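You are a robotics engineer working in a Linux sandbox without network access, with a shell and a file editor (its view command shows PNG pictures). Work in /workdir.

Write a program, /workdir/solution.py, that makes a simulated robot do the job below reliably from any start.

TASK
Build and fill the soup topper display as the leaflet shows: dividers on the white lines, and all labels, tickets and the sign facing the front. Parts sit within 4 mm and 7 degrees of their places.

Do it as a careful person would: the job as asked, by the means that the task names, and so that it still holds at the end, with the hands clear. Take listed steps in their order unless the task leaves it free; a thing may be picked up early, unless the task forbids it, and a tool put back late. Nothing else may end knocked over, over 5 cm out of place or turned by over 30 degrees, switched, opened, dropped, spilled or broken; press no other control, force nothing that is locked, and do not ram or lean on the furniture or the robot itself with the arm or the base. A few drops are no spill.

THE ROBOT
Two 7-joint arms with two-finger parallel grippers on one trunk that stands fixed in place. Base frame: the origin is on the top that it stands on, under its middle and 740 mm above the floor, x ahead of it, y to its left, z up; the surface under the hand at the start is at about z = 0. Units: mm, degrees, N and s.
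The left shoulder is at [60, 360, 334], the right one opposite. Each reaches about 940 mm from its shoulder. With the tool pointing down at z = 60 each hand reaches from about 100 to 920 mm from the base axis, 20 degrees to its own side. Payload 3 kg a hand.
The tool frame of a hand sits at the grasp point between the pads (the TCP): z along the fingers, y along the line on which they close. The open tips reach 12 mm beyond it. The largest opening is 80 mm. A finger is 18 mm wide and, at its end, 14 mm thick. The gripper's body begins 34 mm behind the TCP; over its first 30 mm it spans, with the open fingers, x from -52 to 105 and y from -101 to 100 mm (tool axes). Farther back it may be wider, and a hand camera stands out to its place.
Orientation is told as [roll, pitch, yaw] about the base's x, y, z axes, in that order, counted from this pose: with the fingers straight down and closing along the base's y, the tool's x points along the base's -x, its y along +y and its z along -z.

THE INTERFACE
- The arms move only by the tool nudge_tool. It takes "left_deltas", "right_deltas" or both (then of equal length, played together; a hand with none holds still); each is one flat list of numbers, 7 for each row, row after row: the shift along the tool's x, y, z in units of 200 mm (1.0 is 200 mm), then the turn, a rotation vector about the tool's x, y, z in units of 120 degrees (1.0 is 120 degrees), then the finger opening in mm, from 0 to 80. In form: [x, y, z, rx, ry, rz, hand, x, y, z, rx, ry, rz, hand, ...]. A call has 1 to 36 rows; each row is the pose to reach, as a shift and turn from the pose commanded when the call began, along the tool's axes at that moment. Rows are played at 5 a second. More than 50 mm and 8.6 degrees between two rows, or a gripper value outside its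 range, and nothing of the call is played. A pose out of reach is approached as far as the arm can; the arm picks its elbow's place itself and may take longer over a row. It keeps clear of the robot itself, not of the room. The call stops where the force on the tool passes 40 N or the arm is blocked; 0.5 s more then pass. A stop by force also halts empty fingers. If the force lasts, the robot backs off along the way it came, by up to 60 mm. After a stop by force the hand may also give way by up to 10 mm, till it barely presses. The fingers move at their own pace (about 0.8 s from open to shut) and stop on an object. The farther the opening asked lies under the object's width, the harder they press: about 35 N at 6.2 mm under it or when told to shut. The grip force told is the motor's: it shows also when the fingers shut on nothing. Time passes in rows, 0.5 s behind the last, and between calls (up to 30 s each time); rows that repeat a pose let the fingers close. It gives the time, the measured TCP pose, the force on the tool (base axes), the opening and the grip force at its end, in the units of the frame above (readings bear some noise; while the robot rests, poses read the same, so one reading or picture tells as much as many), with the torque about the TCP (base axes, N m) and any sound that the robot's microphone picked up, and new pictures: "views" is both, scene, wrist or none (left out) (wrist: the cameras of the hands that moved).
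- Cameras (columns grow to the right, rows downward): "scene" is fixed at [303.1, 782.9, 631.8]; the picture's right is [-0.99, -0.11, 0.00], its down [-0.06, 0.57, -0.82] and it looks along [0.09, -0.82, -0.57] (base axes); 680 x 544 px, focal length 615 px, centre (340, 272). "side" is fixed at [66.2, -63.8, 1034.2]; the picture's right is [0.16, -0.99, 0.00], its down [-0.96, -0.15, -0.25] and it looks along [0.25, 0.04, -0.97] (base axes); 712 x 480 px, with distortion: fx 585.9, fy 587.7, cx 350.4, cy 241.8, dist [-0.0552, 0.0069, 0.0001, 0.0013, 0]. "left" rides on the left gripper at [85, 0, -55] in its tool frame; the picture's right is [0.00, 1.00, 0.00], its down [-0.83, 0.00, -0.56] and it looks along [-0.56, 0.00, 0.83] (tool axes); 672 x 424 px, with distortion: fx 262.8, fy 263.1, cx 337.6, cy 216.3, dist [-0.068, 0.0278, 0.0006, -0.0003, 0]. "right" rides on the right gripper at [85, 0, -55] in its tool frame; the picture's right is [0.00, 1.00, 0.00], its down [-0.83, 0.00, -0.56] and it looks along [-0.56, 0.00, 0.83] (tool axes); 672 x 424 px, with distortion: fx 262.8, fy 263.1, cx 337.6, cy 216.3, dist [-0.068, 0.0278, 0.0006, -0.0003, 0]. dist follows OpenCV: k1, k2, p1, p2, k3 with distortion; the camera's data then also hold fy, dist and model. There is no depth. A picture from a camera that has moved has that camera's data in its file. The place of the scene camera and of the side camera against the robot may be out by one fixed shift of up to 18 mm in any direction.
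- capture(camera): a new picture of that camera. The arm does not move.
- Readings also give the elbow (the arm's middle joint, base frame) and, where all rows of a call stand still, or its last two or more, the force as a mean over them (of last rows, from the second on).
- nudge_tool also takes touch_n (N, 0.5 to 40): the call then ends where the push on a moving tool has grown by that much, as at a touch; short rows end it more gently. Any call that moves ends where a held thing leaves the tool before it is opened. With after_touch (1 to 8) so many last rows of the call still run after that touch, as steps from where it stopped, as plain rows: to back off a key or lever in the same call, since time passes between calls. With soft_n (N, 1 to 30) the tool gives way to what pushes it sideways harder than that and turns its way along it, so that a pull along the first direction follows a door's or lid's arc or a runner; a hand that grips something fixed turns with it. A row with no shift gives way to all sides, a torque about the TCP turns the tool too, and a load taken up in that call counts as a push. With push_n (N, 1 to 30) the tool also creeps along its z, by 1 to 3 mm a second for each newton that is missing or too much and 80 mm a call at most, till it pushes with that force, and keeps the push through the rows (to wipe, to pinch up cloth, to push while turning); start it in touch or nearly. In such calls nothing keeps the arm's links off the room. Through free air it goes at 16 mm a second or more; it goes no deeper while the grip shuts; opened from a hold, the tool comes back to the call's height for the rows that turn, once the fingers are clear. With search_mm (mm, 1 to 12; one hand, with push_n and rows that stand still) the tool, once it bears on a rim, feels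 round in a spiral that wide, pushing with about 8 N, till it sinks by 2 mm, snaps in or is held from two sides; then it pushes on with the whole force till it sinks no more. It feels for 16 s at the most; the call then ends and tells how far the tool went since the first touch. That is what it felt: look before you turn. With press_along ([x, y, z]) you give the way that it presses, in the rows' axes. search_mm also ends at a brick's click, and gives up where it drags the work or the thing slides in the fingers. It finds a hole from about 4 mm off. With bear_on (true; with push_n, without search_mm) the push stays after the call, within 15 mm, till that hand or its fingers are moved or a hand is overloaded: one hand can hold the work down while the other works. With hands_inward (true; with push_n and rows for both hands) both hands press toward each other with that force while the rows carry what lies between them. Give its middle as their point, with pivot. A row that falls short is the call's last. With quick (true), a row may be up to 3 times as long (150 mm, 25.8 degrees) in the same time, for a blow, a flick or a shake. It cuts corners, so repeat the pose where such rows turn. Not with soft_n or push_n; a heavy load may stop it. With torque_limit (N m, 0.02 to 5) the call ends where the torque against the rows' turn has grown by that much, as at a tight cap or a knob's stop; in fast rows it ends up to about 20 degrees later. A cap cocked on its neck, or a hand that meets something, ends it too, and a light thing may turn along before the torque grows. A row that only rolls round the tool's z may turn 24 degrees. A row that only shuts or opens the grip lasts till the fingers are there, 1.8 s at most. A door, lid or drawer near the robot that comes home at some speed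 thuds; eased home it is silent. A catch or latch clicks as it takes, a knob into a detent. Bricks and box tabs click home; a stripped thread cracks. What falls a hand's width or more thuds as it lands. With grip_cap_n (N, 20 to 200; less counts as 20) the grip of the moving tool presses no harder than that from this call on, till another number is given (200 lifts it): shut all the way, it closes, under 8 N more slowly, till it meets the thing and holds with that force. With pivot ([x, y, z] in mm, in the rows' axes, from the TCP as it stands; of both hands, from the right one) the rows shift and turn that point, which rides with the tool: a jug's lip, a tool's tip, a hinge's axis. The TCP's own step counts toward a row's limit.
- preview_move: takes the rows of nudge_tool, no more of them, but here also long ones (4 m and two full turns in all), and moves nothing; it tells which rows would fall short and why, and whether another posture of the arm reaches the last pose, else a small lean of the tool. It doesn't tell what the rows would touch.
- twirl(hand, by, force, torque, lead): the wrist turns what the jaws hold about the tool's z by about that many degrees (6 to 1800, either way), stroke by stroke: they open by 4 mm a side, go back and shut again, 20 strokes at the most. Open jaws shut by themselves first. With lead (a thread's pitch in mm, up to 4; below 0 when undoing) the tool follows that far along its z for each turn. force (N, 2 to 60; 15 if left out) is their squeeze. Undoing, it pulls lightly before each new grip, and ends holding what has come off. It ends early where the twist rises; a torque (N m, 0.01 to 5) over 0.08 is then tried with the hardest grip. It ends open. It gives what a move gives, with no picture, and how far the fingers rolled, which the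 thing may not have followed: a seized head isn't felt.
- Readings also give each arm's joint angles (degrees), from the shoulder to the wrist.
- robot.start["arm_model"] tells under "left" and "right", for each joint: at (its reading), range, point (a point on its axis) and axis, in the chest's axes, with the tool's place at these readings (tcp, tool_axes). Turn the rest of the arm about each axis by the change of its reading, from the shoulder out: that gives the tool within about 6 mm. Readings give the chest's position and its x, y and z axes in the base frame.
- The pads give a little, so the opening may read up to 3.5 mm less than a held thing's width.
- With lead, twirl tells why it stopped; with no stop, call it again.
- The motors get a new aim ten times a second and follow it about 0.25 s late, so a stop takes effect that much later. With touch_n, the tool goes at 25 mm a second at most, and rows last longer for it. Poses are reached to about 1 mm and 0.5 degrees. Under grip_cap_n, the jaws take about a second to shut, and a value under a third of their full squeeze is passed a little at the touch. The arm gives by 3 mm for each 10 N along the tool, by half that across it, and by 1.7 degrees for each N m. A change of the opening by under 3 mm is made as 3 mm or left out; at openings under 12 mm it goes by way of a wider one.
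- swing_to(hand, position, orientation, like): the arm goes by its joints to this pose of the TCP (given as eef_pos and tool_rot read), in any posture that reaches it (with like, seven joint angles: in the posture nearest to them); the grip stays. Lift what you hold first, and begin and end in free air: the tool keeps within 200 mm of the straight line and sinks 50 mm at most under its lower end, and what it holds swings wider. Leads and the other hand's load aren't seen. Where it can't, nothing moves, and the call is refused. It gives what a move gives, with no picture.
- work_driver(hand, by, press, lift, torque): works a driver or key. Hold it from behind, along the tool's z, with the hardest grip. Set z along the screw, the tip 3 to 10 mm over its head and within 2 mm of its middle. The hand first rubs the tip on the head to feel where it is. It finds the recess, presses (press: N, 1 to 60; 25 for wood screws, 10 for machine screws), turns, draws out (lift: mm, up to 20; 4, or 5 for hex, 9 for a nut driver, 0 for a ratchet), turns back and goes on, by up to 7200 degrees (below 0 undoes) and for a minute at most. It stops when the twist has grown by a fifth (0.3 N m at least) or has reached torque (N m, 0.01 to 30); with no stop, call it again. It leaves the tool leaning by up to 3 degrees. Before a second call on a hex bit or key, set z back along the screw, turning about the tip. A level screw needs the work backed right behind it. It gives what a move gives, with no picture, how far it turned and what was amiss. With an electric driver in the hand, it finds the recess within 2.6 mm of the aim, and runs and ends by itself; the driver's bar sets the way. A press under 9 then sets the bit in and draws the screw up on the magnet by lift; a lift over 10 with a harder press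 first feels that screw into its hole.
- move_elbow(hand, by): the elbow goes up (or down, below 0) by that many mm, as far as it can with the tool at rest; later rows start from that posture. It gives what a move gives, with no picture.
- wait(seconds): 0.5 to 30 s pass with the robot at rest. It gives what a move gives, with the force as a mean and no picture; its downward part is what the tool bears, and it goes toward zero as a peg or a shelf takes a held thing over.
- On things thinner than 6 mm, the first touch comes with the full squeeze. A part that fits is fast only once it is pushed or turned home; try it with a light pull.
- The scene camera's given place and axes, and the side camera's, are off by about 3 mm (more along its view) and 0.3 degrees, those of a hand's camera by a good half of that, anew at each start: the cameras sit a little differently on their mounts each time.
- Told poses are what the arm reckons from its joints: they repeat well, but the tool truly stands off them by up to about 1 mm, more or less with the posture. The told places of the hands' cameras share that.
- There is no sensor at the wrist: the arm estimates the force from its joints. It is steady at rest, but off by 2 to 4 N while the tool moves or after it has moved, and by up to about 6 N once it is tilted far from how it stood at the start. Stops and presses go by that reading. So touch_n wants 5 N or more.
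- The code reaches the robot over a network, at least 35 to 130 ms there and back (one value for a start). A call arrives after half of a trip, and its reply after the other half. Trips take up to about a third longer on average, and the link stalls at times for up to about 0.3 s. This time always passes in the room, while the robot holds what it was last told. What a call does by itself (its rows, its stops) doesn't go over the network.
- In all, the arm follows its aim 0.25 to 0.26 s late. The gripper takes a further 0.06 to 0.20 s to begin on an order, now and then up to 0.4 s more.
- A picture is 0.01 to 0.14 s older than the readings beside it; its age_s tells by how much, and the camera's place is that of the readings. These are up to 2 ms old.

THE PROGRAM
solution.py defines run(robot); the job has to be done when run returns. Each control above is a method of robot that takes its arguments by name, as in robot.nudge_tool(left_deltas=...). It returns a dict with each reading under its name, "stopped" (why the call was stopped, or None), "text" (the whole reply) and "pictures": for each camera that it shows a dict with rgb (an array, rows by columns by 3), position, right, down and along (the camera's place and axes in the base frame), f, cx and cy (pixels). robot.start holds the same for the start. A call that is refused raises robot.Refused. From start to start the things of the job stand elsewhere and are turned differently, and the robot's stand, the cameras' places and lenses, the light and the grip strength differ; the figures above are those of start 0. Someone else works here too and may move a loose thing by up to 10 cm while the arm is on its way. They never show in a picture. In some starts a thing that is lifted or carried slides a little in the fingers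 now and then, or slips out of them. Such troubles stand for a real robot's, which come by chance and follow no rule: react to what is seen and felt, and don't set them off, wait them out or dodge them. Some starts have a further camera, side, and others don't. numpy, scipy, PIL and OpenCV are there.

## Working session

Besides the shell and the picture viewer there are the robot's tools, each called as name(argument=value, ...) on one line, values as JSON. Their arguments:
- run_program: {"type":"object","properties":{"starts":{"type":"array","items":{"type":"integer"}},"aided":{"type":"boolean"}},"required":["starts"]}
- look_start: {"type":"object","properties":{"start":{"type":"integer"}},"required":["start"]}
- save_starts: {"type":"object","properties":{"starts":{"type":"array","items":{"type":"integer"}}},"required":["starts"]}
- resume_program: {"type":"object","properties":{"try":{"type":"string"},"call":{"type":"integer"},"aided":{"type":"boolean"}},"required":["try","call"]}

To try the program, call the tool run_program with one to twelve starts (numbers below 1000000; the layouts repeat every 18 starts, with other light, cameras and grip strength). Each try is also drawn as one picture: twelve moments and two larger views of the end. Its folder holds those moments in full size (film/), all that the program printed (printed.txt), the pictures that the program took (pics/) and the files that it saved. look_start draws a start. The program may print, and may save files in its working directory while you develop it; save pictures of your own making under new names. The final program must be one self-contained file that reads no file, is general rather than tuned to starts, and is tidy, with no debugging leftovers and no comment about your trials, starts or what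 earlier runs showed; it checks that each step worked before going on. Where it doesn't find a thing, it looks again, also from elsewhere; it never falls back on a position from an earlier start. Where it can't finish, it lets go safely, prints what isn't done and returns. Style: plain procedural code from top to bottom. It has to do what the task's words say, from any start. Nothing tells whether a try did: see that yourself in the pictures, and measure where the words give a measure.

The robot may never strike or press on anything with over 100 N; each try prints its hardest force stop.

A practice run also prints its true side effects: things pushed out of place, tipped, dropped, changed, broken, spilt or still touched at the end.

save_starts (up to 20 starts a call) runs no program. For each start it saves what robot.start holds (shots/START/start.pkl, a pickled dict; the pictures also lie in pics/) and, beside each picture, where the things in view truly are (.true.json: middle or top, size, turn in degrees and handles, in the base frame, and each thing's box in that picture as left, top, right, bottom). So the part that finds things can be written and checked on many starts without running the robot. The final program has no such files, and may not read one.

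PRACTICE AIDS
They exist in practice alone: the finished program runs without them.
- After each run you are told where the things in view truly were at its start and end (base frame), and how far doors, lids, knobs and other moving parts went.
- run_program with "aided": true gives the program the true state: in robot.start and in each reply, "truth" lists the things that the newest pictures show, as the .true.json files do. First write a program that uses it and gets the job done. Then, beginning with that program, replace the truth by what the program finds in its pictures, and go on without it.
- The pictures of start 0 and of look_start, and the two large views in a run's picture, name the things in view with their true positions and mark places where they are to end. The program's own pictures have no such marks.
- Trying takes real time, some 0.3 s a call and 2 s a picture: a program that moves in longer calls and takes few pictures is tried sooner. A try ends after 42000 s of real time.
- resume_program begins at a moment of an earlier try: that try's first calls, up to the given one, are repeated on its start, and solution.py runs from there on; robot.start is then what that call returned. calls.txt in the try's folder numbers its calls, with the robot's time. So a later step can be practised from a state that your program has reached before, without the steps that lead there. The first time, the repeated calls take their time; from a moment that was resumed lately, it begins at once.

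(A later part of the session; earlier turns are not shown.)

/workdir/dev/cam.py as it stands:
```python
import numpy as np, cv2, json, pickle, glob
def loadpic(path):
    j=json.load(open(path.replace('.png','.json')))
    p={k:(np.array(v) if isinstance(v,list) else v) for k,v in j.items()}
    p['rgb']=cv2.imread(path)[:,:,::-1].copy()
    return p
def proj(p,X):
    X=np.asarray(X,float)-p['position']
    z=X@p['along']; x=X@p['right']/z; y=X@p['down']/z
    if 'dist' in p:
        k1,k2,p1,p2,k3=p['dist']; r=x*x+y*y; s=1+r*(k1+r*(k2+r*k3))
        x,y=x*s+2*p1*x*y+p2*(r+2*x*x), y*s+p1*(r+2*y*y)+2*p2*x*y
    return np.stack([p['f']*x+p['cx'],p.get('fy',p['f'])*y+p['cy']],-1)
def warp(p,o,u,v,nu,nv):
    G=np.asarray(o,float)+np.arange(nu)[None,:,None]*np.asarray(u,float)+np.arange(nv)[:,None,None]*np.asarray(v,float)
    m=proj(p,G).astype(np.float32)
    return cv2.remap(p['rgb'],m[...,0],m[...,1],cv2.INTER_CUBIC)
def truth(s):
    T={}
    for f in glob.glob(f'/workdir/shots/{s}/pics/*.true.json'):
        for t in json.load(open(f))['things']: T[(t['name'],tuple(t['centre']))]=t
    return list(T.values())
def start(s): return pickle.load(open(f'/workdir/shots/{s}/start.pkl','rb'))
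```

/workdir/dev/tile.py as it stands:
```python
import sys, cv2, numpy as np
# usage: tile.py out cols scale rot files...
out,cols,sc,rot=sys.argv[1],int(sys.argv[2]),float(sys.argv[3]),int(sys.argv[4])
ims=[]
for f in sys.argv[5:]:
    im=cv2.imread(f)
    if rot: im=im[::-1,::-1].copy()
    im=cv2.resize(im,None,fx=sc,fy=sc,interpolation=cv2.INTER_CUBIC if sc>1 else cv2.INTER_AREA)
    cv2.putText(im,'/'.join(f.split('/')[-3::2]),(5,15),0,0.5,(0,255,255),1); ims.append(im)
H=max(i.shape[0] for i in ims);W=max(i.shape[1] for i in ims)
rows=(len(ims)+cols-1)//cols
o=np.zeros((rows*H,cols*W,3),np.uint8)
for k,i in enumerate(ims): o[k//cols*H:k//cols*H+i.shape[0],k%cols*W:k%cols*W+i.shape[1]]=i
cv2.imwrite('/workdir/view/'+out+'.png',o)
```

View /workdir/view/a.png

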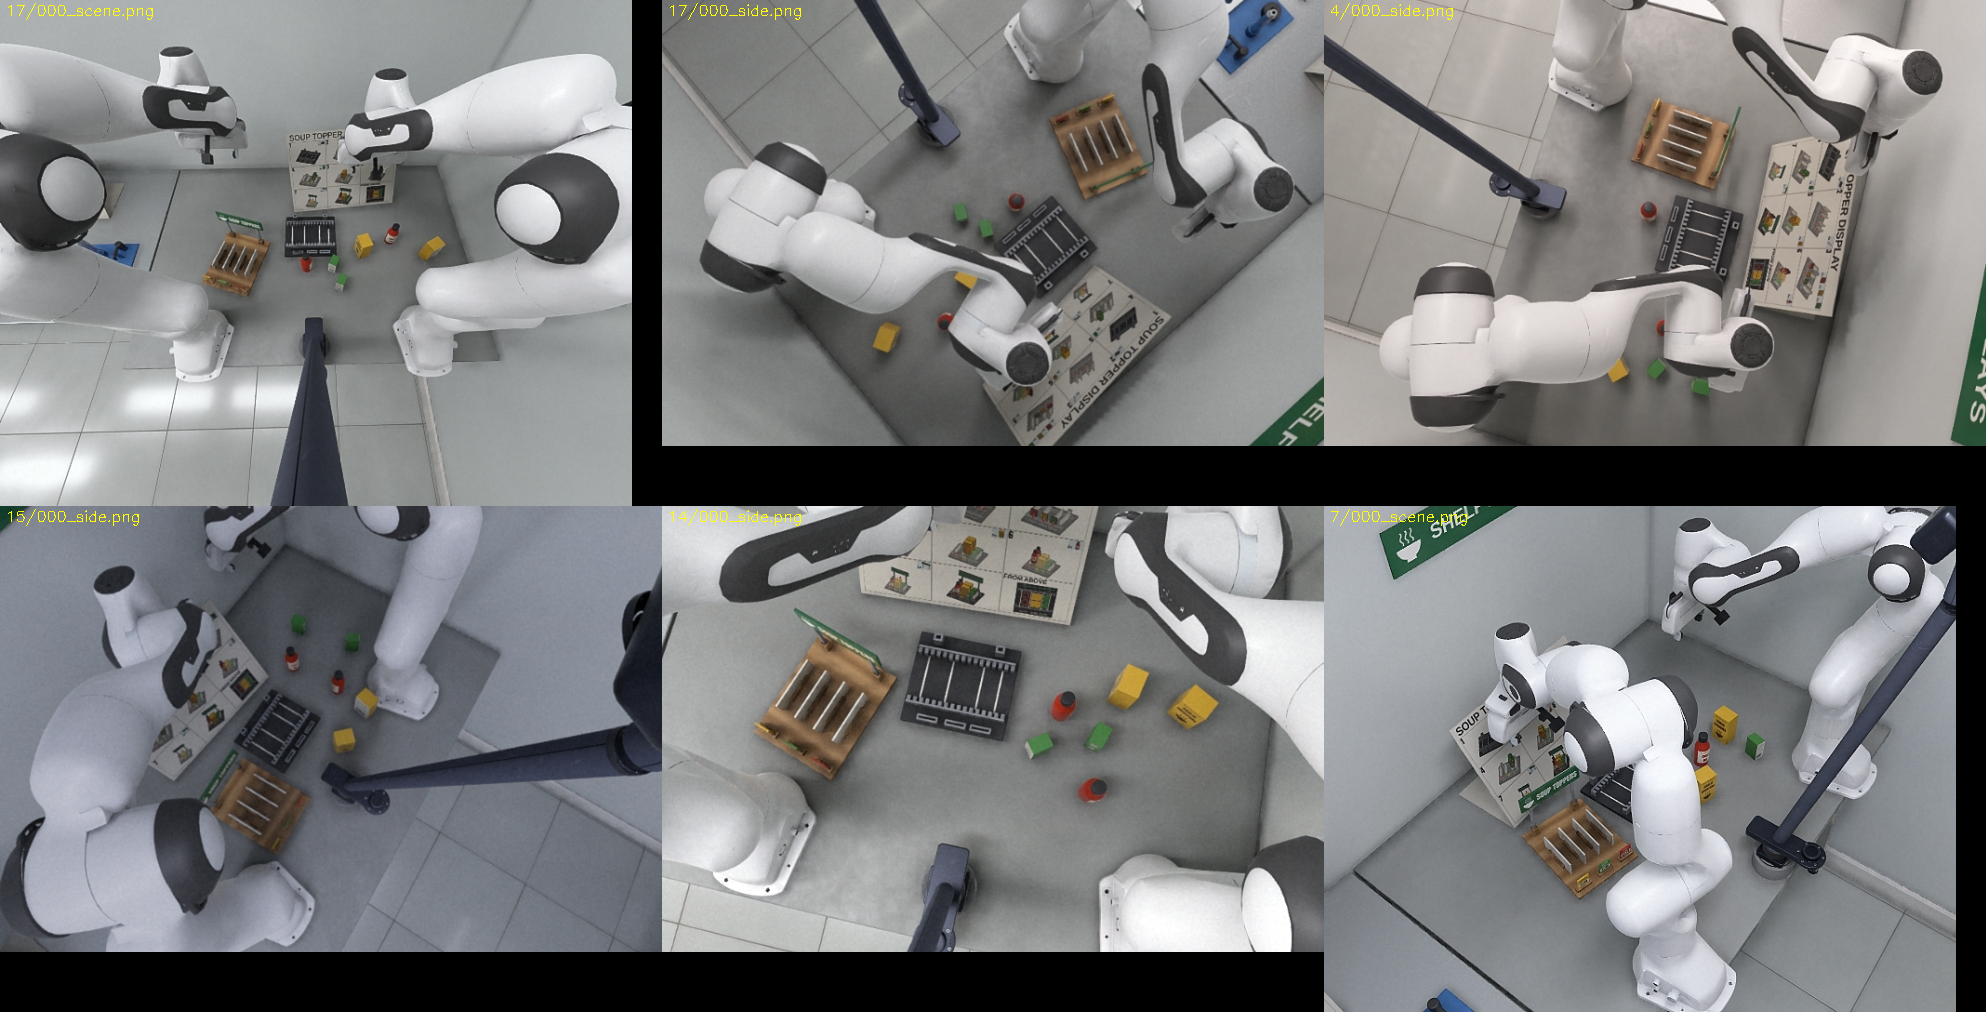

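```bash
cd /workdir; cat > dev/lib.py <<'E'
import numpy as np, pickle, os
from scipy.spatial.transform import Rotation as Rot
R0=np.diag([-1.,1,-1])
def rpy(r,p,y): return Rot.from_euler('xyz',[r,p,y],degrees=True).as_matrix()@R0
S={'cmd':{},'g':{'left':80,'right':80},'shots':[]}
def init(robot):
    S['robot']=robot; S['last']=robot.start
    for h in ('left','right'): S['cmd'][h]=pose(h); S['g'][h]=80
def pose(h):
    r=S['last']; return np.array(r[h+'_eef_pos']), rpy(*r[h+'_tool_rot'])
def rows_to(h,way,g,step=35,ang=7,hold=1):
    p0,Rr=S['cmd'][h]; rows=[]; pa,Ra=p0,Rr
    for p,R in way:
        p=np.array(p,float); w=Rot.from_matrix(Ra.T@R).as_rotvec()
        n=int(max(1,np.ceil(np.linalg.norm(p-pa)/step),np.ceil(np.degrees(np.linalg.norm(w))/ang)))
        for i in range(1,n+1): rows.append((pa+(p-pa)*i/n,Ra@Rot.from_rotvec(w*i/n).as_matrix()))
        pa,Ra=p,R
    return rows+[rows[-1]]*hold
def flat(h,rows,g):
    p0,Rr=S['cmd'][h]; o=[]
    for p,R in rows: o+=list(Rr.T@(p-p0)/200)+list(Rot.from_matrix(Rr.T@R).as_rotvec(degrees=True)/120)+[g]
    return [float(v) for v in o]
def move(h,p,R,g=None,step=35,hold=1,quiet=False,**kw):
    if g is not None: S['g'][h]=g
    rows=rows_to(h,[(p,R)],S['g'][h],step,hold=hold)
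    while rows:
        k=20 if len(rows)>24 else 24
        part,rows=rows[:k],rows[k:]
        r=S['robot'].nudge_tool(**{h+'_deltas':flat(h,part,S['g'][h])},**kw); S['last']=r
        S['cmd'][h]=part[-1]
        odd=[l for l in r['text'].split('\n') if 'reach' in l or 'sound' in l.lower() or 'heard' in l]
        if r['stopped'] or any('reach' in l for l in odd):
            S['cmd'][h]=pose(h); break
    if not quiet: print(h,np.round(p,1),'err',np.round(pose(h)[0]-p,1),np.round(Rot.from_matrix(pose(h)[1]@R.T).as_rotvec(degrees=True),1),'F',r[h+'_ft_force'],'w',r[h+'_grip_width'],r[h+'_grasp_force'],r['stopped'] or '',odd or '',r['time_s'])
    return r
def shot(h,tag=''):
    r=S['robot'].capture(camera=h)
    p=r['pictures'][h]; p=dict(p); p['tag']=tag; p['hand']=h
    rr=r if h+'_eef_pos' in r else S['last']
    p['tcp']=np.array(rr[h+'_eef_pos']); p['R']=rpy(*rr[h+'_tool_rot']); p['grip']=rr[h+'_grip_width']; p['truth']=r.get('truth'); p['q']=rr[h+'_joint angles']
    S['shots'].append(p); return p
def save(): pickle.dump(S['shots'],open('shots.pkl','wb'))
def preview(h,way):
    rows=[(np.array(p,float),R) for p,R in way]
    return S['robot'].preview_move(**{h+'_deltas':flat(h,rows,S['g'][h])})['text']
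def swing(h,p,e,like=None):
    kw={} if like is None else {'like':like}
    try: r=S['robot'].swing_to(hand=h,position=[float(v) for v in p],orientation=[float(v) for v in e],**kw)
    except S['robot'].Refused as ex: print('refused',ex); return
    S['last']=r; S['cmd'][h]=pose(h); print('swing',h,r[h+'_eef_pos'],r[h+'_tool_rot'],r[h+'_joint angles'],r['stopped'],r['time_s'])
def things(name):
    return [t for t in S['last'].get('truth',[]) if name in t['name']]
E
cat > solution.py <<'E'
import sys; sys.path.insert(0,'/workdir/dev')
from lib import *
def run(robot):
    init(robot)
    move('left',[480,400,380],rpy(0,0,0))
    move('left',[330,680,400],rpy(0,0,45)); print(S['last']['left_joint angles'])
    move('left',[100,780,420],rpy(0,0,85)); print(S['last']['left_joint angles'])
    move('right',[420,-100,330],rpy(0,0,0))
    p=shot('right','survey'); print(robot.capture(camera='right').keys())
    T=p['truth']; B=np.array([t for t in T if 'display' in t['name']][0]['centre']); K=[t for t in T if 'parts' in t['name']][0]
    print(B,K)
    B[2]=0
    for yaw,pit,d,z in [(0,0,-10,200),(0,0,-20,130),(0,25,40,150),(90,0,-10,140),(90,25,50,130),(180,0,-10,150),(180,25,50,130),(135,0,0,130),(45,0,0,130),(-40,0,0,130)]:
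        a=np.radians(yaw); move('right',B+[d*np.cos(a),d*np.sin(a),z+20],rpy(0,pit,yaw),hold=2); shot('right','base')
        print(S['last']['right_joint angles'])
    # fine positioning
    tgt=B+[0,0,140]; R=rpy(0,0,0)
    move('right',tgt,R)
    for i in range(3): move('right',tgt,R)
    for dy in (.3,.6,1,1.5,1.2,.9,0): move('right',tgt+[dy,dy,0],R)
    k=np.array(K['centre']); k[2]=0; ky=K['yaw']+90
    move('right',B+[0,0,230],R)
    for yaw,pit,d,z in [(0,0,-10,230),(0,0,-30,130),(0,25,0,130),(0,25,0,230),(90,0,0,200),(180,0,-20,200),(180,0,-60,130)]:
        a=np.radians(yaw+ky); a0=np.radians(ky)
        move('right',k+([d*np.cos(a0),d*np.sin(a0),z]),rpy(0,pit,yaw+ky),hold=2); shot('right','block')
        print(S['last']['right_joint angles'])
    for t in T:
        if 'ticket' in t['name']:
            c=np.array(t['centre'])
            for yaw,pit in ((180,0),(180,15),(90,0),(0,0)):
                R=rpy(0,pit,yaw+ky); print(t['name'],c,yaw,pit,preview('right',[(c+[0,0,120],R),(c+[0,0,20],R)]))
    for g in (60,40,20,4,0):
        move('right',*S['cmd']['right'],g=g,hold=3); shot('right','fingers')
    robot.capture(camera='scene'); robot.capture(camera='side')
    save()
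E
```

```text
(no output)
```

run_program(starts=[14], aided=true)

```text
start 14: the program crashed; ended at 9 s after 6 calls; force stops 0; side effects: none; picture: runs/003_start14/film.png
truly, at the start (base frame, mm): lane divider middle [297.0, 364.0, 29.0], turned -109.0 degrees; lane divider middle [284.0, 325.0, 29.0], turned -109.0 degrees; lane divider middle [270.0, 285.0, 29.0], turned -109.0 degrees; lane divider middle [257.0, 245.0, 29.0], turned -109.0 degrees; header sign middle [372.0, 272.0, 83.0], turned -109.0 degrees; herb salt carton middle [279.0, -108.0, 31.0], turned 36.0 degrees; herb salt carton middle [317.0, -211.0, 31.0], turned -108.0 degrees; green price ticket middle [184.0, 336.0, 30.0], turned -109.0 degrees; crouton carton middle [417.0, -246.0, 46.0], turned 167.0 degrees; crouton carton middle [405.0, -369.0, 46.0], turned -119.0 degrees; yellow price ticket middle [204.0, 396.0, 30.0], turned -109.0 degrees; chili oil bottle middle [359.0, -138.0, 53.0], turned 32.0 degrees; chili oil bottle middle [218.0, -217.0, 53.0], turned -35.0 degrees; red price ticket middle [164.0, 276.0, 30.0], turned -109.0 degrees; leaflet middle [619.0, 91.0, 133.0], turned -87.0 degrees; display base middle [368.0, 58.0, 20.0], turned -90.0 degrees
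truly, at the end (base frame, mm): lane divider middle [297.0, 364.0, 29.0], turned -109.0 degrees; lane divider middle [284.0, 325.0, 29.0], turned -109.0 degrees; lane divider middle [270.0, 285.0, 29.0], turned -109.0 degrees; lane divider middle [257.0, 245.0, 29.0], turned -109.0 degrees; header sign middle [372.0, 272.0, 83.0], turned -109.0 degrees; herb salt carton middle [279.0, -108.0, 31.0], turned 36.0 degrees; herb salt carton middle [317.0, -211.0, 31.0], turned -108.0 degrees; green price ticket middle [184.0, 336.0, 30.0], turned -109.0 degrees; crouton carton middle [417.0, -246.0, 46.0], turned 167.0 degrees; crouton carton middle [405.0, -369.0, 46.0], turned -119.0 degrees; yellow price ticket middle [204.0, 396.0, 30.0], turned -109.0 degrees; chili oil bottle middle [359.0, -138.0, 53.0], turned 32.0 degrees; chili oil bottle middle [218.0, -217.0, 53.0], turned -35.0 degrees; red price ticket middle [164.0, 276.0, 30.0], turned -109.0 degrees; display base middle [368.0, 58.0, 20.0], turned -90.0 degrees; leaflet middle [619.0, 91.0, 133.0], turned -87.0 degrees
left [480 400 380] err [-0.2 -0.1 -0.1] [0. 0. 0.] F [0.9, -0.7, 0.6] w 80.1 0.0   2.2
left [330 680 400] err [-0.1  0.4 -0.5] [ 0.   0.1 -0. ] F [0.2, -1.8, -0.2] w 80.1 0.1   4.9
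[-16.7, -28.7, -28.3, 133.8, -13.9, 72.6, 7.3]
left [100 780 420] err [ 0.   0.1 -0.5] [-0.2 -0.1 -0.2] F [0.8, -0.3, 0.4] w 80.1 0.0   7.3
[-36.4, -33.3, -39.2, 130.1, -20.7, 77.9, 18.8]
right [ 420 -100  330] err [-0.7  0.  -0.7] [0. 0. 0.] F [-0.6, -0.6, -1.6] w 80.1 0.1   9.2
dict_keys(['stopped', 'text', 'taken', 'truth', 'pictures'])
Traceback (most recent call last):
  File "solution.py", line 10, in run
    T=p['truth']; B=np.array([t for t in T if 'display' in t['name']][0]['centre']); K=[t for t in T if 'parts' in t['name']][0]
                                                                                       ~~~~~~~~~~~~~~~~~~~~~~~~~~~~~~~~~~~~~~^^^
IndexError: list index out of range
```

```bash
cd /workdir; python3 - <<'E'
s=open('solution.py').read()
s=s.replace("K=[t for t in T if 'parts' in t['name']][0]","D=[t for t in T if 'divider' in t['name']]; K={'centre':np.mean([t['centre'] for t in D],0),'yaw':D[0]['yaw']}")
s=s.replace("print(robot.capture(camera='right').keys())","pass")
open('solution.py','w').write(s)
E
```

```text
(no output)
```

run_program(starts=[14], aided=true)

```text
start 14: the program ran to its end; ended at 74 s after 75 calls; force stops 0; side effects: none; picture: runs/004_start14/film.png
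truly, at the start (base frame, mm): lane divider middle [297.0, 364.0, 29.0], turned -109.0 degrees; lane divider middle [284.0, 325.0, 29.0], turned -109.0 degrees; lane divider middle [270.0, 285.0, 29.0], turned -109.0 degrees; lane divider middle [257.0, 245.0, 29.0], turned -109.0 degrees; header sign middle [372.0, 272.0, 83.0], turned -109.0 degrees; herb salt carton middle [279.0, -108.0, 31.0], turned 36.0 degrees; herb salt carton middle [317.0, -211.0, 31.0], turned -108.0 degrees; green price ticket middle [184.0, 336.0, 30.0], turned -109.0 degrees; crouton carton middle [417.0, -246.0, 46.0], turned 167.0 degrees; crouton carton middle [405.0, -369.0, 46.0], turned -119.0 degrees; yellow price ticket middle [204.0, 396.0, 30.0], turned -109.0 degrees; chili oil bottle middle [359.0, -138.0, 53.0], turned 32.0 degrees; chili oil bottle middle [218.0, -217.0, 53.0], turned -35.0 degrees; red price ticket middle [164.0, 276.0, 30.0], turned -109.0 degrees; leaflet middle [619.0, 91.0, 133.0], turned -87.0 degrees; display base middle [368.0, 58.0, 20.0], turned -90.0 degrees
truly, at the end (base frame, mm): lane divider middle [297.0, 364.0, 29.0], turned -109.0 degrees; lane divider middle [284.0, 325.0, 29.0], turned -109.0 degrees; lane divider middle [270.0, 285.0, 29.0], turned -109.0 degrees; lane divider middle [257.0, 245.0, 29.0], turned -109.0 degrees; header sign middle [372.0, 272.0, 83.0], turned -109.0 degrees; herb salt carton middle [279.0, -108.0, 31.0], turned 36.0 degrees; herb salt carton middle [317.0, -211.0, 31.0], turned -108.0 degrees; green price ticket middle [184.0, 336.0, 30.0], turned -109.0 degrees; crouton carton middle [417.0, -246.0, 46.0], turned 167.0 degrees; crouton carton middle [405.0, -369.0, 46.0], turned -119.0 degrees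; yellow price ticket middle [204.0, 396.0, 30.0], turned -109.0 degrees; chili oil bottle middle [359.0, -138.0, 53.0], turned 32.0 degrees; chili oil bottle middle [218.0, -217.0, 53.0], turned -35.0 degrees; red price ticket middle [164.0, 276.0, 30.0], turned -109.0 degrees; parts block middle [277.0, 305.0, 18.0], turned -109.0 degrees; display base middle [368.0, 58.0, 20.0], turned -90.0 degrees
36.  30.] 0 0 right hand would fall short: row 1, 2 (row 1: the arm would meet the other arm; short by 63.0 mm and 171.0 degrees; no clear posture reaches the last pose from here)
yellow price ticket [204. 396.  30.] 180 0 right hand would fall short: row 1, 2 (row 1: the arm would meet the other arm; short by 92.0 mm and 0.0 degrees; no clear posture reaches the last pose from here; it does with the tool turned by [27.0, 13.0, 0.0] degrees about the base axes)
yellow price ticket [204. 396.  30.] 180 15 right hand would fall short: row 1, 2 (row 1: the arm would meet the other arm; short by 92.0 mm and 16.0 degrees; no clear posture reaches the last pose from here)
yellow price ticket [204. 396.  30.] 90 0 right hand would fall short: row 1, 2 (row 1: the arm would meet the other arm; short by 92.0 mm and 90.0 degrees; no clear posture reaches the last pose from here)
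yellow price ticket [204. 396.  30.] 0 0 right hand would fall short: row 1, 2 (row 1: the arm would meet the other arm; short by 89.0 mm and 174.0 degrees; no clear posture reaches the last pose from here)
red price ticket [164. 276.  30.] 180 0 right hand would fall short: row 1, 2 (row 1: the arm would meet the other arm; short by 92.0 mm and 0.0 degrees; no clear posture reaches the last pose from here; it does with the tool turned by [10.0, 28.0, 0.0] degrees about the base axes)
red price ticket [164. 276.  30.] 180 15 right hand would fall short: row 1, 2 (row 1: the arm would meet the other arm; short by 92.0 mm and 16.0 degrees; no clear posture reaches the last pose from here)
red price ticket [164. 276.  30.] 90 0 right hand would fall short: row 1, 2 (row 1: the arm would meet the other arm; short by 77.0 mm and 76.0 degrees; no clear posture reaches the last pose from here)
red price ticket [164. 276.  30.] 0 0 right hand would fall short: row 1, 2 (row 1: the arm would meet the other arm; short by 79.0 mm and 155.0 degrees; no clear posture reaches the last pose from here)
right [243.6 316.3 172.3] err [ 0.4 -0.1  0.1] [ 0.   0.1 -0. ] F [-0.5, -0.2, -1.1] w 60.0 0.1   67.5
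right [243.6 316.3 172.3] err [ 0.4 -0.1  0.1] [ 0.   0.1 -0. ] F [-0.5, -0.3, -1.1] w 39.9 0.1   69.1
right [243.6 316.3 172.3] err [ 0.4 -0.1  0.1] [ 0.   0.1 -0. ] F [-0.5, -0.3, -1.2] w 20.1 0.0   70.9
right [243.6 316.3 172.3] err [ 0.4 -0.1  0.1] [ 0.   0.1 -0. ] F [-0.5, -0.3, -1.2] w 3.9 0.0   72.5
right [243.6 316.3 172.3] err [ 0.4 -0.1  0. ] [ 0.   0.1 -0. ] F [-0.6, -0.3, -1.1] w 0.0 25.1   73.9
```

```bash
cd /workdir; cut -c1-260 runs/004_start14/printed.txt | head -62
```

```text
left [480 400 380] err [-0.2 -0.1 -0.1] [0. 0. 0.] F [0.9, -0.7, 0.6] w 80.1 0.0   2.2
left [330 680 400] err [-0.1  0.4 -0.5] [ 0.   0.1 -0. ] F [0.2, -1.8, -0.2] w 80.1 0.1   4.9
[-16.7, -28.7, -28.3, 133.8, -13.9, 72.6, 7.3]
left [100 780 420] err [ 0.   0.1 -0.5] [-0.2 -0.1 -0.2] F [0.8, -0.3, 0.4] w 80.1 0.0   7.3
[-36.4, -33.3, -39.2, 130.1, -20.7, 77.9, 18.8]
right [ 420 -100  330] err [-0.7  0.  -0.7] [0. 0. 0.] F [-0.6, -0.6, -1.6] w 80.1 0.1   9.2
[368.  58.  20.] {'centre': array([277.  , 304.75,  29.  ]), 'yaw': -109.0}
right [358.  58. 220.] err [-0.4 -0.5  0.1] [0. 0. 0.] F [-0.1, -1.2, -0.6] w 80.1 0.1   11.4
[25.2, 3.3, 29.4, 133.0, -2.3, 44.1, 56.2]
right [348.  58. 150.] err [-0.5 -0.8  0. ] [0.  0.  0.1] F [-1.4, -0.2, -1.6] w 80.1 0.1   13.0
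[26.9, 11.5, 27.8, 136.0, -9.6, 34.2, 62.2]
right [408.  58. 170.] err [ 0.1 -0.5 -0.2] [-0.1  0.   0. ] F [-1.6, -0.8, -2.0] w 80.1 0.1   14.8
[17.4, 23.8, 29.4, 114.0, 7.2, 62.8, 42.2]
right [368.  48. 160.] err [ 0.2 -0.5 -0.6] [ 0.1 -0.2 -0. ] F [-0.7, -1.1, -1.8] w 80.1 0.1   18.6
[12.3, 12.4, 39.9, 135.1, -13.8, 35.9, -27.3]
right [368. 108. 150.] err [-0.3 -0.8 -0.2] [-0.  -0.1 -0.1] F [-2.1, 0.2, -1.8] w 80.1 0.0   20.4
[31.2, 31.9, 32.9, 105.2, -28.9, 73.8, -11.8]
right [378.  58. 170.] err [ 0.4 -0.4 -0.1] [ 0.1  0.1 -0.1] F [-1.9, 1.6, -2.6] w 80.1 0.0   24.2
[-5.1, 19.3, 57.4, 131.1, -24.9, 41.0, -109.8]
right [318.  58. 150.] err [ 0.1 -0.6 -0.6] [ 0.   0.1 -0.1] F [-2.0, -0.2, -0.2] w 80.1 0.1   26.1
[13.7, 10.4, 46.2, 141.5, -61.6, 32.9, -67.8]
right [368.  58. 150.] err [-0.2 -0.1  0. ] [-0.1 -0.   0.1] F [-0.2, -0.6, -2.4] w 80.1 0.1   28.6
[3.8, 18.3, 48.9, 132.7, -23.0, 37.4, -65.3]
right [368.  58. 150.] err [ 0.  -0.1 -0.4] [ 0.  -0.1  0.1] F [-0.4, -0.5, -0.5] w 80.1 0.0   32.3
[19.1, 14.3, 33.8, 133.4, -13.9, 35.3, 18.3]
right [368.  58. 150.] err [-0.1 -0.6 -0.3] [-0.1 -0.1 -0.1] F [-0.5, 0.5, 0.3] w 80.1 0.1   35.9
[31.6, 12.7, 21.6, 133.6, -8.2, 34.9, 99.6]
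right [368.  58. 140.] err [-0.1 -0.3 -0.5] [ 0.  -0.1  0.2] F [-2.5, 0.7, -0.5] w 80.1 0.1   37.9
right [368.  58. 140.] err [-0.1 -0.2 -0.5] [ 0.  -0.1  0.1] F [-2.5, 0.7, -0.5] w 80.1 0.1   38.8
right [368.  58. 140.] err [-0.1 -0.3 -0.5] [ 0.  -0.1  0.1] F [-2.5, 0.7, -0.5] w 80.1 0.0   39.8
right [368.  58. 140.] err [-0.1 -0.2 -0.5] [ 0.  -0.1  0.1] F [-2.5, 0.7, -0.5] w 80.1 0.0   40.7
right [368.3  58.3 140. ] err [-0.4 -0.6 -0.5] [ 0.  -0.1  0.1] F [-2.5, 0.8, -0.5] w 80.1 0.1   41.7
right [368.6  58.6 140. ] err [-0.7 -0.8 -0.5] [ 0.  -0.1  0.1] F [-2.5, 0.7, -0.5] w 80.1 0.0   42.6
right [369.  59. 140.] err [-0.2 -0.3 -0.5] [ 0.  -0.1  0.1] F [-2.8, 0.6, -1.2] w 80.1 0.1   43.6
right [369.5  59.5 140. ] err [-0.7 -0.8 -0.5] [ 0.  -0.1  0.1] F [-2.9, 0.6, -1.3] w 80.1 0.1   44.5
right [369.2  59.2 140. ] err [-0.4 -0.5 -0.5] [ 0.  -0.1  0.1] F [-2.9, 0.7, -1.3] w 80.1 0.1   45.5
right [368.9  58.9 140. ] err [-0.1 -0.2 -0.5] [ 0.  -0.1  0.1] F [-2.9, 0.6, -1.3] w 80.1 0.0   46.4
right [368.  58. 140.] err [-0.1 -0.4 -0.5] [ 0.  -0.1  0.1] F [-2.7, 0.6, -1.0] w 80.1 0.0   47.4
right [368.  58. 230.] err [-0.4 -0.3 -0.1] [ 0.  -0.1  0.1] F [-0.9, -0.7, -2.1] w 80.1 0.0   48.7
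right [267.5 308.  230. ] err [ 0.1 -0.8 -0.5] [0.  0.1 0.3] F [-1.9, -0.8, 0.6] w 80.1 0.2   51.3
[49.7, 35.5, 29.1, 87.7, -18.6, 61.7, 101.8]
right [248.6 314.5 130. ] err [ 8.  -3.4 44.7] [ 0.   0.  -0.1] F [-1.2, -0.2, 0.0] w 80.1 0.1  ['right hand out of reach, approached as far as the arm can: row 2 (row 2: the arm would meet the other arm; short by 11.0 mm and 0.0 degrees)'] 53.3
[29.6, 56.0, 60.9, 87.0, -51.3, 68.0, 118.9]
right [277.  304.8 130. ] err [ 0.4 -0.2  0.2] [ 0.1 -0.2  0.2] F [-1.0, -1.2, 0.1] w 80.1 0.0   55.1
[19.2, 69.0, 66.1, 87.3, -40.4, 59.8, 104.8]
right [277.  304.8 230. ] err [ 0.5 -0.2 -0.6] [ 0.1 -0.2  0.2] F [0.3, -1.0, -2.3] w 80.1 0.2   56.7
[17.1, 62.7, 72.5, 85.8, -36.2, 67.7, 106.2]
right [277.  304.8 200. ] err [ 0.8  0.1 -0.2] [-0.2  0.1  0.2] F [-2.1, -0.4, -0.9] w 80.1 0.0   60.5
[23.4, 63.6, 73.2, 85.0, -61.5, 77.5, 30.0]
right [258.1 311.3 200. ] err [ 0.3 -0.3 -0.4] [0.  0.1 0.1] F [-2.1, 0.7, -0.3] w 80.1 0.1   64.1
[23.4, 69.9, 79.7, 84.6, -68.7, 82.2, -56.4]
right [220.3 324.3 130. ] err [23.3 -8.  42.3] [0.  0.  0.1] F [-0.5, -0.2, -1.1] w 80.1 0.1  ['right hand out of reach, approached as far as the arm can: row 2 (row 2: the arm would meet the other arm; short by 22.0 mm and 0.0 degrees)'] 65.1
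[25.0, 72.1, 78.4, 85.0, -70.8, 80.6, -54.6]
green price ticket [184. 336.  30.] 180 0 right hand would fall short: row 1, 2 (row 1: the arm would meet the other arm; short by 67.0 mm and 0.0 degrees; no clear posture reaches the last pose from here)
green price ticket [184. 336.  30.] 180 15 right hand would fall short: row 1, 2 (row 1: the arm would meet the other arm; short by 67.0 mm and 16.0 degrees; no clear posture reaches the last pose from here)
green price ticket [184. 336.  30.] 90 0 right hand would fall short: row 1, 2 (row 1: the arm would meet the other arm; short by 67.0 mm and 90.0 degrees; no clear posture reaches the last pose from here)
green price ticket [184. 336.  30.] 0 0 right hand would fall short: row 1, 2 (row 1: the arm would meet the other arm; short by 63.0 mm and 171.0 degrees; no clear posture reaches the last pose from here)
yellow price ticket [204. 396.  30.] 180 0 right hand would fall short: row 1, 2 (row 1: the arm would meet the other arm; short by 92.0 mm and 0.0 degrees; no clear posture reaches the last pose from here; it does with the tool turned by [27.0, 13.0, 0.0] deg
yellow price ticket [204. 396.  30.] 180 15 right hand would fall short: row 1, 2 (row 1: the arm would meet the other arm; short by 92.0 mm and 16.0 degrees; no clear posture reaches the last pose from here)
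yellow price ticket [204. 396.  30.] 90 0 right hand would fall short: row 1, 2 (row 1: the arm would meet the other arm; short by 92.0 mm and 90.0 degrees; no clear posture reaches the last pose from here)
yellow price ticket [204. 396.  30.] 0 0 right hand would fall short: row 1, 2 (row 1: the arm would meet the other arm; short by 89.0 mm and 174.0 degrees; no clear posture reaches the last pose from here)
red price ticket [164. 276.  30.] 180 0 right hand would fall short: row 1, 2 (row 1: the arm would meet the other arm; short by 92.0 mm and 0.0 degrees; no clear posture reaches the last pose from here; it does with the tool turned by [10.0, 28.0, 0.0] degree
```

View /workdir/runs/004_start14/film.png

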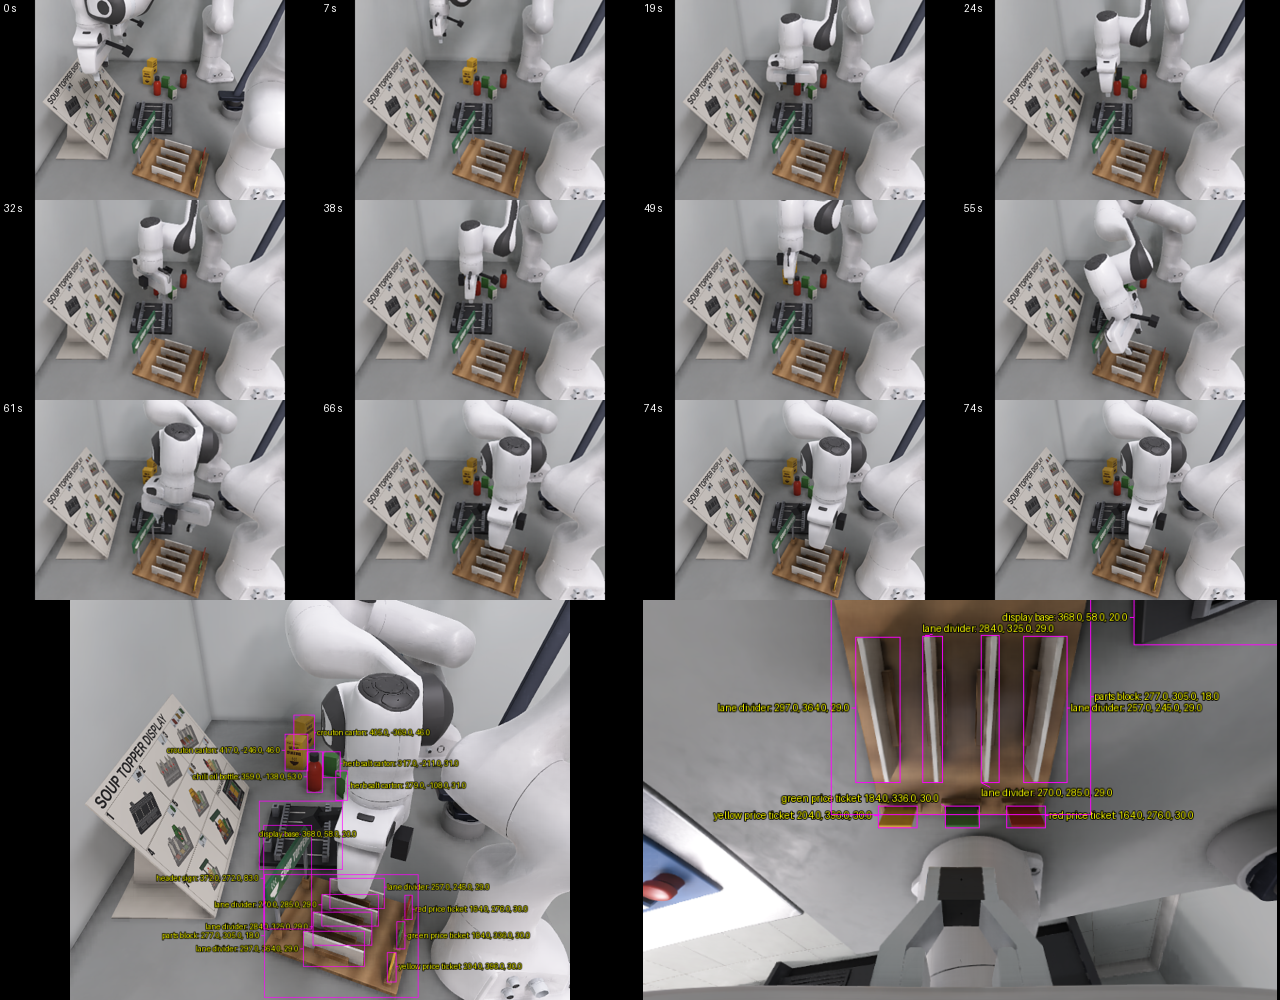

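```bash
cd /workdir
cat > solution.py <<'E'
import sys; sys.path.insert(0,'/workdir/dev')
from lib import *
import time
def tilt(az,t,yaw):
    # wrist leans toward azimuth az by t
    ax=np.array([-np.sin(np.radians(az)),np.cos(np.radians(az)),0])
    return Rot.from_rotvec(ax*np.radians(t)).as_matrix()@rpy(0,0,yaw)
def short(t): return 'ok' if 'fall short' not in t else t.split('(row')[1][:90]
def run(robot):
    init(robot); t0=time.time()
    # hand photos
    move('right',[400,-130,300],rpy(0,0,0))
    move('left',[400,200,350],rpy(0,0,0))
    move('left',[400,130,380],rpy(0,56,90)@np.eye(3)) if False else None
    move('left',[400,130,400],rpy(0,-56,-90)); shot('left','hand')
    move('right',[400,-130,300],rpy(0,0,0),g=30,hold=3); shot('left','hand')
    move('right',[400,-110,300],rpy(0,0,90)); shot('left','hand')
    move('right',[400,-110,300],rpy(0,0,90),g=80,hold=3); shot('left','hand')
    move('right',[400,-130,300],rpy(0,0,180)); shot('left','hand')
    move('right',[400,-130,300],rpy(0,0,90))
    move('right',[420,-330,330],rpy(0,0,0))
    move('left',[420,330,330],rpy(0,0,0))
    print('time',time.time()-t0)
    # own-base reach of left arm
    for az in (0,-40,-80):
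        for z in (45,90):
            for yawoff in (0,180):
                o=''
                for r in (120,150,180,210,240,270):
                    u=np.array([np.cos(np.radians(az)),np.sin(np.radians(az)),0]); p=np.array([60,360,z])+u*r
                    best=None
                    for t in (0,10,20,30,40,50,60):
                        R=tilt(az,t,az-yawoff); far=np.array([60,360,250])+u*400
                        res=short(preview('left',[(far,tilt(az,0,az-yawoff/2)),(far,R),(p+[0,0,70],R),(p,R)]))
                        if res=='ok': best=t; break
                        why=res
                    o+=f' r{r}:{best}'
                    if r==150: w2=why
                print('own',az,z,yawoff,o,w2)
    print('time',time.time()-t0)
    move('left',[330,680,400],rpy(0,0,45))
    move('left',[100,780,420],rpy(0,0,85))
    move('right',[420,-100,330],rpy(0,0,0))
    for az in (0,-40,-80):
        for z in (45,):
            for yawoff in (0,180):
                o=''
                for r in (120,150,180,210,240):
                    u=np.array([np.cos(np.radians(az)),np.sin(np.radians(az)),0]); p=np.array([60,360,z])+u*r
                    best=None
                    for t in (0,10,20,30,40,50,60):
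                        R=tilt(az,t,az+yawoff); far=np.array([60,360,250])+u*340
                        res=short(preview('right',[(far,tilt(az,0,az+yawoff/2)),(far,R),(p+[0,0,70],R),(p,R)]))
                        if res=='ok': best=t; break
                        why=res
                    o+=f' r{r}:{best}'
                    if r==150: w2=why
                print('other',az,z,yawoff,o,w2)
    print('time',time.time()-t0)
    save()
E
```

```text
(no output)
```

run_program(starts=[14])

```text
start 14: the program ran to its end; ended at 60 s after 516 calls; force stops 0; side effects: none; picture: runs/005_start14/film.png
truly, at the start (base frame, mm): lane divider middle [297.0, 364.0, 29.0], turned -109.0 degrees; lane divider middle [284.0, 325.0, 29.0], turned -109.0 degrees; lane divider middle [270.0, 285.0, 29.0], turned -109.0 degrees; lane divider middle [257.0, 245.0, 29.0], turned -109.0 degrees; header sign middle [372.0, 272.0, 83.0], turned -109.0 degrees; herb salt carton middle [279.0, -108.0, 31.0], turned 36.0 degrees; herb salt carton middle [317.0, -211.0, 31.0], turned -108.0 degrees; green price ticket middle [184.0, 336.0, 30.0], turned -109.0 degrees; crouton carton middle [417.0, -246.0, 46.0], turned 167.0 degrees; crouton carton middle [405.0, -369.0, 46.0], turned -119.0 degrees; yellow price ticket middle [204.0, 396.0, 30.0], turned -109.0 degrees; chili oil bottle middle [359.0, -138.0, 53.0], turned 32.0 degrees; chili oil bottle middle [218.0, -217.0, 53.0], turned -35.0 degrees; red price ticket middle [164.0, 276.0, 30.0], turned -109.0 degrees; leaflet middle [619.0, 91.0, 133.0], turned -87.0 degrees; display base middle [368.0, 58.0, 20.0], turned -90.0 degrees
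truly, at the end (base frame, mm): lane divider middle [297.0, 364.0, 29.0], turned -109.0 degrees; lane divider middle [284.0, 325.0, 29.0], turned -109.0 degrees; lane divider middle [270.0, 285.0, 29.0], turned -109.0 degrees; lane divider middle [257.0, 245.0, 29.0], turned -109.0 degrees; header sign middle [372.0, 272.0, 83.0], turned -109.0 degrees; herb salt carton middle [279.0, -108.0, 31.0], turned 36.0 degrees; herb salt carton middle [317.0, -211.0, 31.0], turned -108.0 degrees; green price ticket middle [184.0, 336.0, 30.0], turned -109.0 degrees; crouton carton middle [417.0, -246.0, 46.0], turned 167.0 degrees; crouton carton middle [405.0, -369.0, 46.0], turned -119.0 degrees; yellow price ticket middle [204.0, 396.0, 30.0], turned -109.0 degrees; chili oil bottle middle [359.0, -138.0, 53.0], turned 32.0 degrees; chili oil bottle middle [218.0, -217.0, 53.0], turned -35.0 degrees; red price ticket middle [164.0, 276.0, 30.0], turned -109.0 degrees; display base middle [368.0, 58.0, 20.0], turned -90.0 degrees; leaflet middle [619.0, 91.0, 133.0], turned -87.0 degrees
120:60 r150:40 r180:30 r210:20 r240:10 r270:0  4: the arm would meet the robot's body; short by 17.0 mm and 0.0 degrees; no clear postur
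own -40 45 180  r120:None r150:None r180:None r210:None r240:None r270:None  3: the arm would meet the robot's body; short by 260.0 mm and 0.0 degrees; another postur
own -40 90 0  r120:40 r150:30 r180:20 r210:20 r240:10 r270:0  3: joint 2, 4 at its end (1 is at the shoulder); short by 24.0 mm and 0.0 degrees; anothe
own -40 90 180  r120:None r150:None r180:None r210:None r240:None r270:None  3: the arm would meet the robot's body; short by 243.0 mm and 0.0 degrees; another postur
own -80 45 0  r120:60 r150:40 r180:30 r210:20 r240:10 r270:10  4: the arm would meet the robot's body; short by 17.0 mm and 0.0 degrees; no clear postur
own -80 45 180  r120:None r150:None r180:None r210:None r240:None r270:None  2: the arm would meet the robot's body; short by 0.0 mm and 125.0 degrees; another postur
own -80 90 0  r120:40 r150:30 r180:20 r210:20 r240:10 r270:0  3: joint 2, 4 at its end (1 is at the shoulder); short by 24.0 mm and 0.0 degrees; anothe
own -80 90 180  r120:None r150:None r180:None r210:None r240:None r270:None  2: the arm would meet the robot's body; short by 0.0 mm and 125.0 degrees; another postur
time 196.79671144485474
left [330 680 400] err [-0.2  0.  -0.3] [-0.   0.3 -0. ] F [0.4, -0.9, -0.1] w 80.1 0.0   48.8
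left [100 780 420] err [-0.4 -0.1 -0.5] [-0.2 -0.1  0.1] F [1.3, -0.9, -0.4] w 80.1 0.1   51.1
right [ 420 -100  330] err [-0.6  0.  -0.2] [0.1 0.  0. ] F [-0.3, -1.1, -0.8] w 80.1 0.1   53.3
other 0 45 0  r120:None r150:None r180:None r210:None r240:0  2: the arm is stretched; short by 1.0 mm and 59.0 degrees; no clear posture reaches the l
other 0 45 180  r120:None r150:None r180:None r210:None r240:0  2: the arm is stretched; short by 1.0 mm and 56.0 degrees; no clear posture reaches the l
other -40 45 0  r120:60 r150:40 r180:30 r210:10 r240:0  4: the arm would meet the robot's body; short by 17.0 mm and 0.0 degrees; no clear postur
other -40 45 180  r120:40 r150:10 r180:10 r210:0 r240:0  3: the arm would meet the other arm; short by 48.0 mm and 0.0 degrees; no clear posture r
other -80 45 0  r120:None r150:None r180:None r210:None r240:None  1: the arm would meet the robot's body; short by 14.0 mm and 3.0 degrees; another posture
other -80 45 180  r120:50 r150:10 r180:10 r210:0 r240:0  3: the arm would meet the other arm; short by 48.0 mm and 0.0 degrees; no clear posture r
time 243.01746773719788
```

```bash
cd /workdir; R=$(ls -d runs/* | tail -1); cut -c1-200 $R/printed.txt; ls $R/pics/*left.png; python3 dev/tile.py a 3 0.95 1 $(ls $R/pics/*left.png | tail -5)
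```

```text
right [ 400 -130  300] err [-0.3 -0.5 -0.6] [ 0.  -0.1  0. ] F [-1.7, -0.3, -1.0] w 80.1 0.1   1.8
left [400 200 350] err [ 0.   0.1 -0.3] [ 0.  -0.1  0. ] F [1.4, -1.0, 0.3] w 80.1 0.1   3.3
left [400 130 400] err [ 0.3  0.  -0.4] [ 0.  -0.   0.1] F [1.5, -2.7, -2.0] w 80.1 0.0   7.1
right [ 400 -130  300] err [-0.3 -0.2  0. ] [0. 0. 0.] F [-1.6, 0.3, -1.4] w 30.0 0.0   9.1
right [ 400 -110  300] err [-0.3  0.2 -0.2] [-0.2  0.   0. ] F [-1.2, -1.2, -1.8] w 30.0 0.1   12.5
right [ 400 -110  300] err [-0.2 -0.2 -0.3] [-0.2  0.   0. ] F [-1.2, -1.3, -1.4] w 80.1 0.1   14.3
right [ 400 -130  300] err [-0.5 -0.7 -0.3] [ 0.1 -0.1 -0.1] F [-0.5, -0.6, -1.5] w 80.1 0.0   17.7
right [ 400 -130  300] err [-0.3 -0.7 -0.2] [0. 0. 0.] F [-1.5, -0.9, -1.9] w 80.1 0.0   21.1
right [ 420 -330  330] err [-0.2 -0.5  0. ] [ 0.2 -0.  -0.1] F [-1.8, 0.6, -1.5] w 80.1 0.0   24.4
left [420 330 330] err [0.3 0.  0.1] [-0.2  0.1  0.1] F [0.1, -1.0, 0.2] w 80.1 0.1   28.2
time 14.64190673828125
own 0 45 0  r120:60 r150:40 r180:30 r210:20 r240:10 r270:0  3: the arm would meet the robot's body; short by 10.0 mm and 0.0 degrees; no clear postur
own 0 45 180  r120:None r150:60 r180:60 r210:60 r240:None r270:10  3: the arm would meet the robot's body; short by 18.0 mm and 0.0 degrees; another posture
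own 0 90 0  r120:50 r150:40 r180:30 r210:20 r240:10 r270:0  3: the arm would meet the robot's body; short by 8.0 mm and 0.0 degrees; no clear posture
own 0 90 180  r120:None r150:60 r180:50 r210:50 r240:50 r270:10  3: the arm would meet the robot's body; short by 8.0 mm and 0.0 degrees; another posture 
own -40 45 0  r120:60 r150:40 r180:30 r210:20 r240:10 r270:0  4: the arm would meet the robot's body; short by 17.0 mm and 0.0 degrees; no clear postur
own -40 45 180  r120:None r150:None r180:None r210:None r240:None r270:None  3: the arm would meet the robot's body; short by 260.0 mm and 0.0 degrees; another postur
own -40 90 0  r120:40 r150:30 r180:20 r210:20 r240:10 r270:0  3: joint 2, 4 at its end (1 is at the shoulder); short by 24.0 mm and 0.0 degrees; anothe
own -40 90 180  r120:None r150:None r180:None r210:None r240:None r270:None  3: the arm would meet the robot's body; short by 243.0 mm and 0.0 degrees; another postur
own -80 45 0  r120:60 r150:40 r180:30 r210:20 r240:10 r270:10  4: the arm would meet the robot's body; short by 17.0 mm and 0.0 degrees; no clear postur
own -80 45 180  r120:None r150:None r180:None r210:None r240:None r270:None  2: the arm would meet the robot's body; short by 0.0 mm and 125.0 degrees; another postur
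own -80 90 0  r120:40 r150:30 r180:20 r210:20 r240:10 r270:0  3: joint 2, 4 at its end (1 is at the shoulder); short by 24.0 mm and 0.0 degrees; anothe
own -80 90 180  r120:None r150:None r180:None r210:None r240:None r270:None  2: the arm would meet the robot's body; short by 0.0 mm and 125.0 degrees; another postur
time 196.79671144485474
left [330 680 400] err [-0.2  0.  -0.3] [-0.   0.3 -0. ] F [0.4, -0.9, -0.1] w 80.1 0.0   48.8
left [100 780 420] err [-0.4 -0.1 -0.5] [-0.2 -0.1  0.1] F [1.3, -0.9, -0.4] w 80.1 0.1   51.1
right [ 420 -100  330] err [-0.6  0.  -0.2] [0.1 0.  0. ] F [-0.3, -1.1, -0.8] w 80.1 0.1   53.3
other 0 45 0  r120:None r150:None r180:None r210:None r240:0  2: the arm is stretched; short by 1.0 mm and 59.0 degrees; no clear posture reaches the l
other 0 45 180  r120:None r150:None r180:None r210:None r240:0  2: the arm is stretched; short by 1.0 mm and 56.0 degrees; no clear posture reaches the l
other -40 45 0  r120:60 r150:40 r180:30 r210:10 r240:0  4: the arm would meet the robot's body; short by 17.0 mm and 0.0 degrees; no clear postur
other -40 45 180  r120:40 r150:10 r180:10 r210:0 r240:0  3: the arm would meet the other arm; short by 48.0 mm and 0.0 degrees; no clear posture r
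other -80 45 0  r120:None r150:None r180:None r210:None r240:None  1: the arm would meet the robot's body; short by 14.0 mm and 3.0 degrees; another posture
other -80 45 180  r120:50 r150:10 r180:10 r210:0 r240:0  3: the arm would meet the other arm; short by 48.0 mm and 0.0 degrees; no clear posture r
time 243.01746773719788
runs/005_start14/pics/000_left.png
runs/005_start14/pics/005_left.png
runs/005_start14/pics/007_left.png
runs/005_start14/pics/010_left.png
runs/005_start14/pics/012_left.png
runs/005_start14/pics/015_left.png
```

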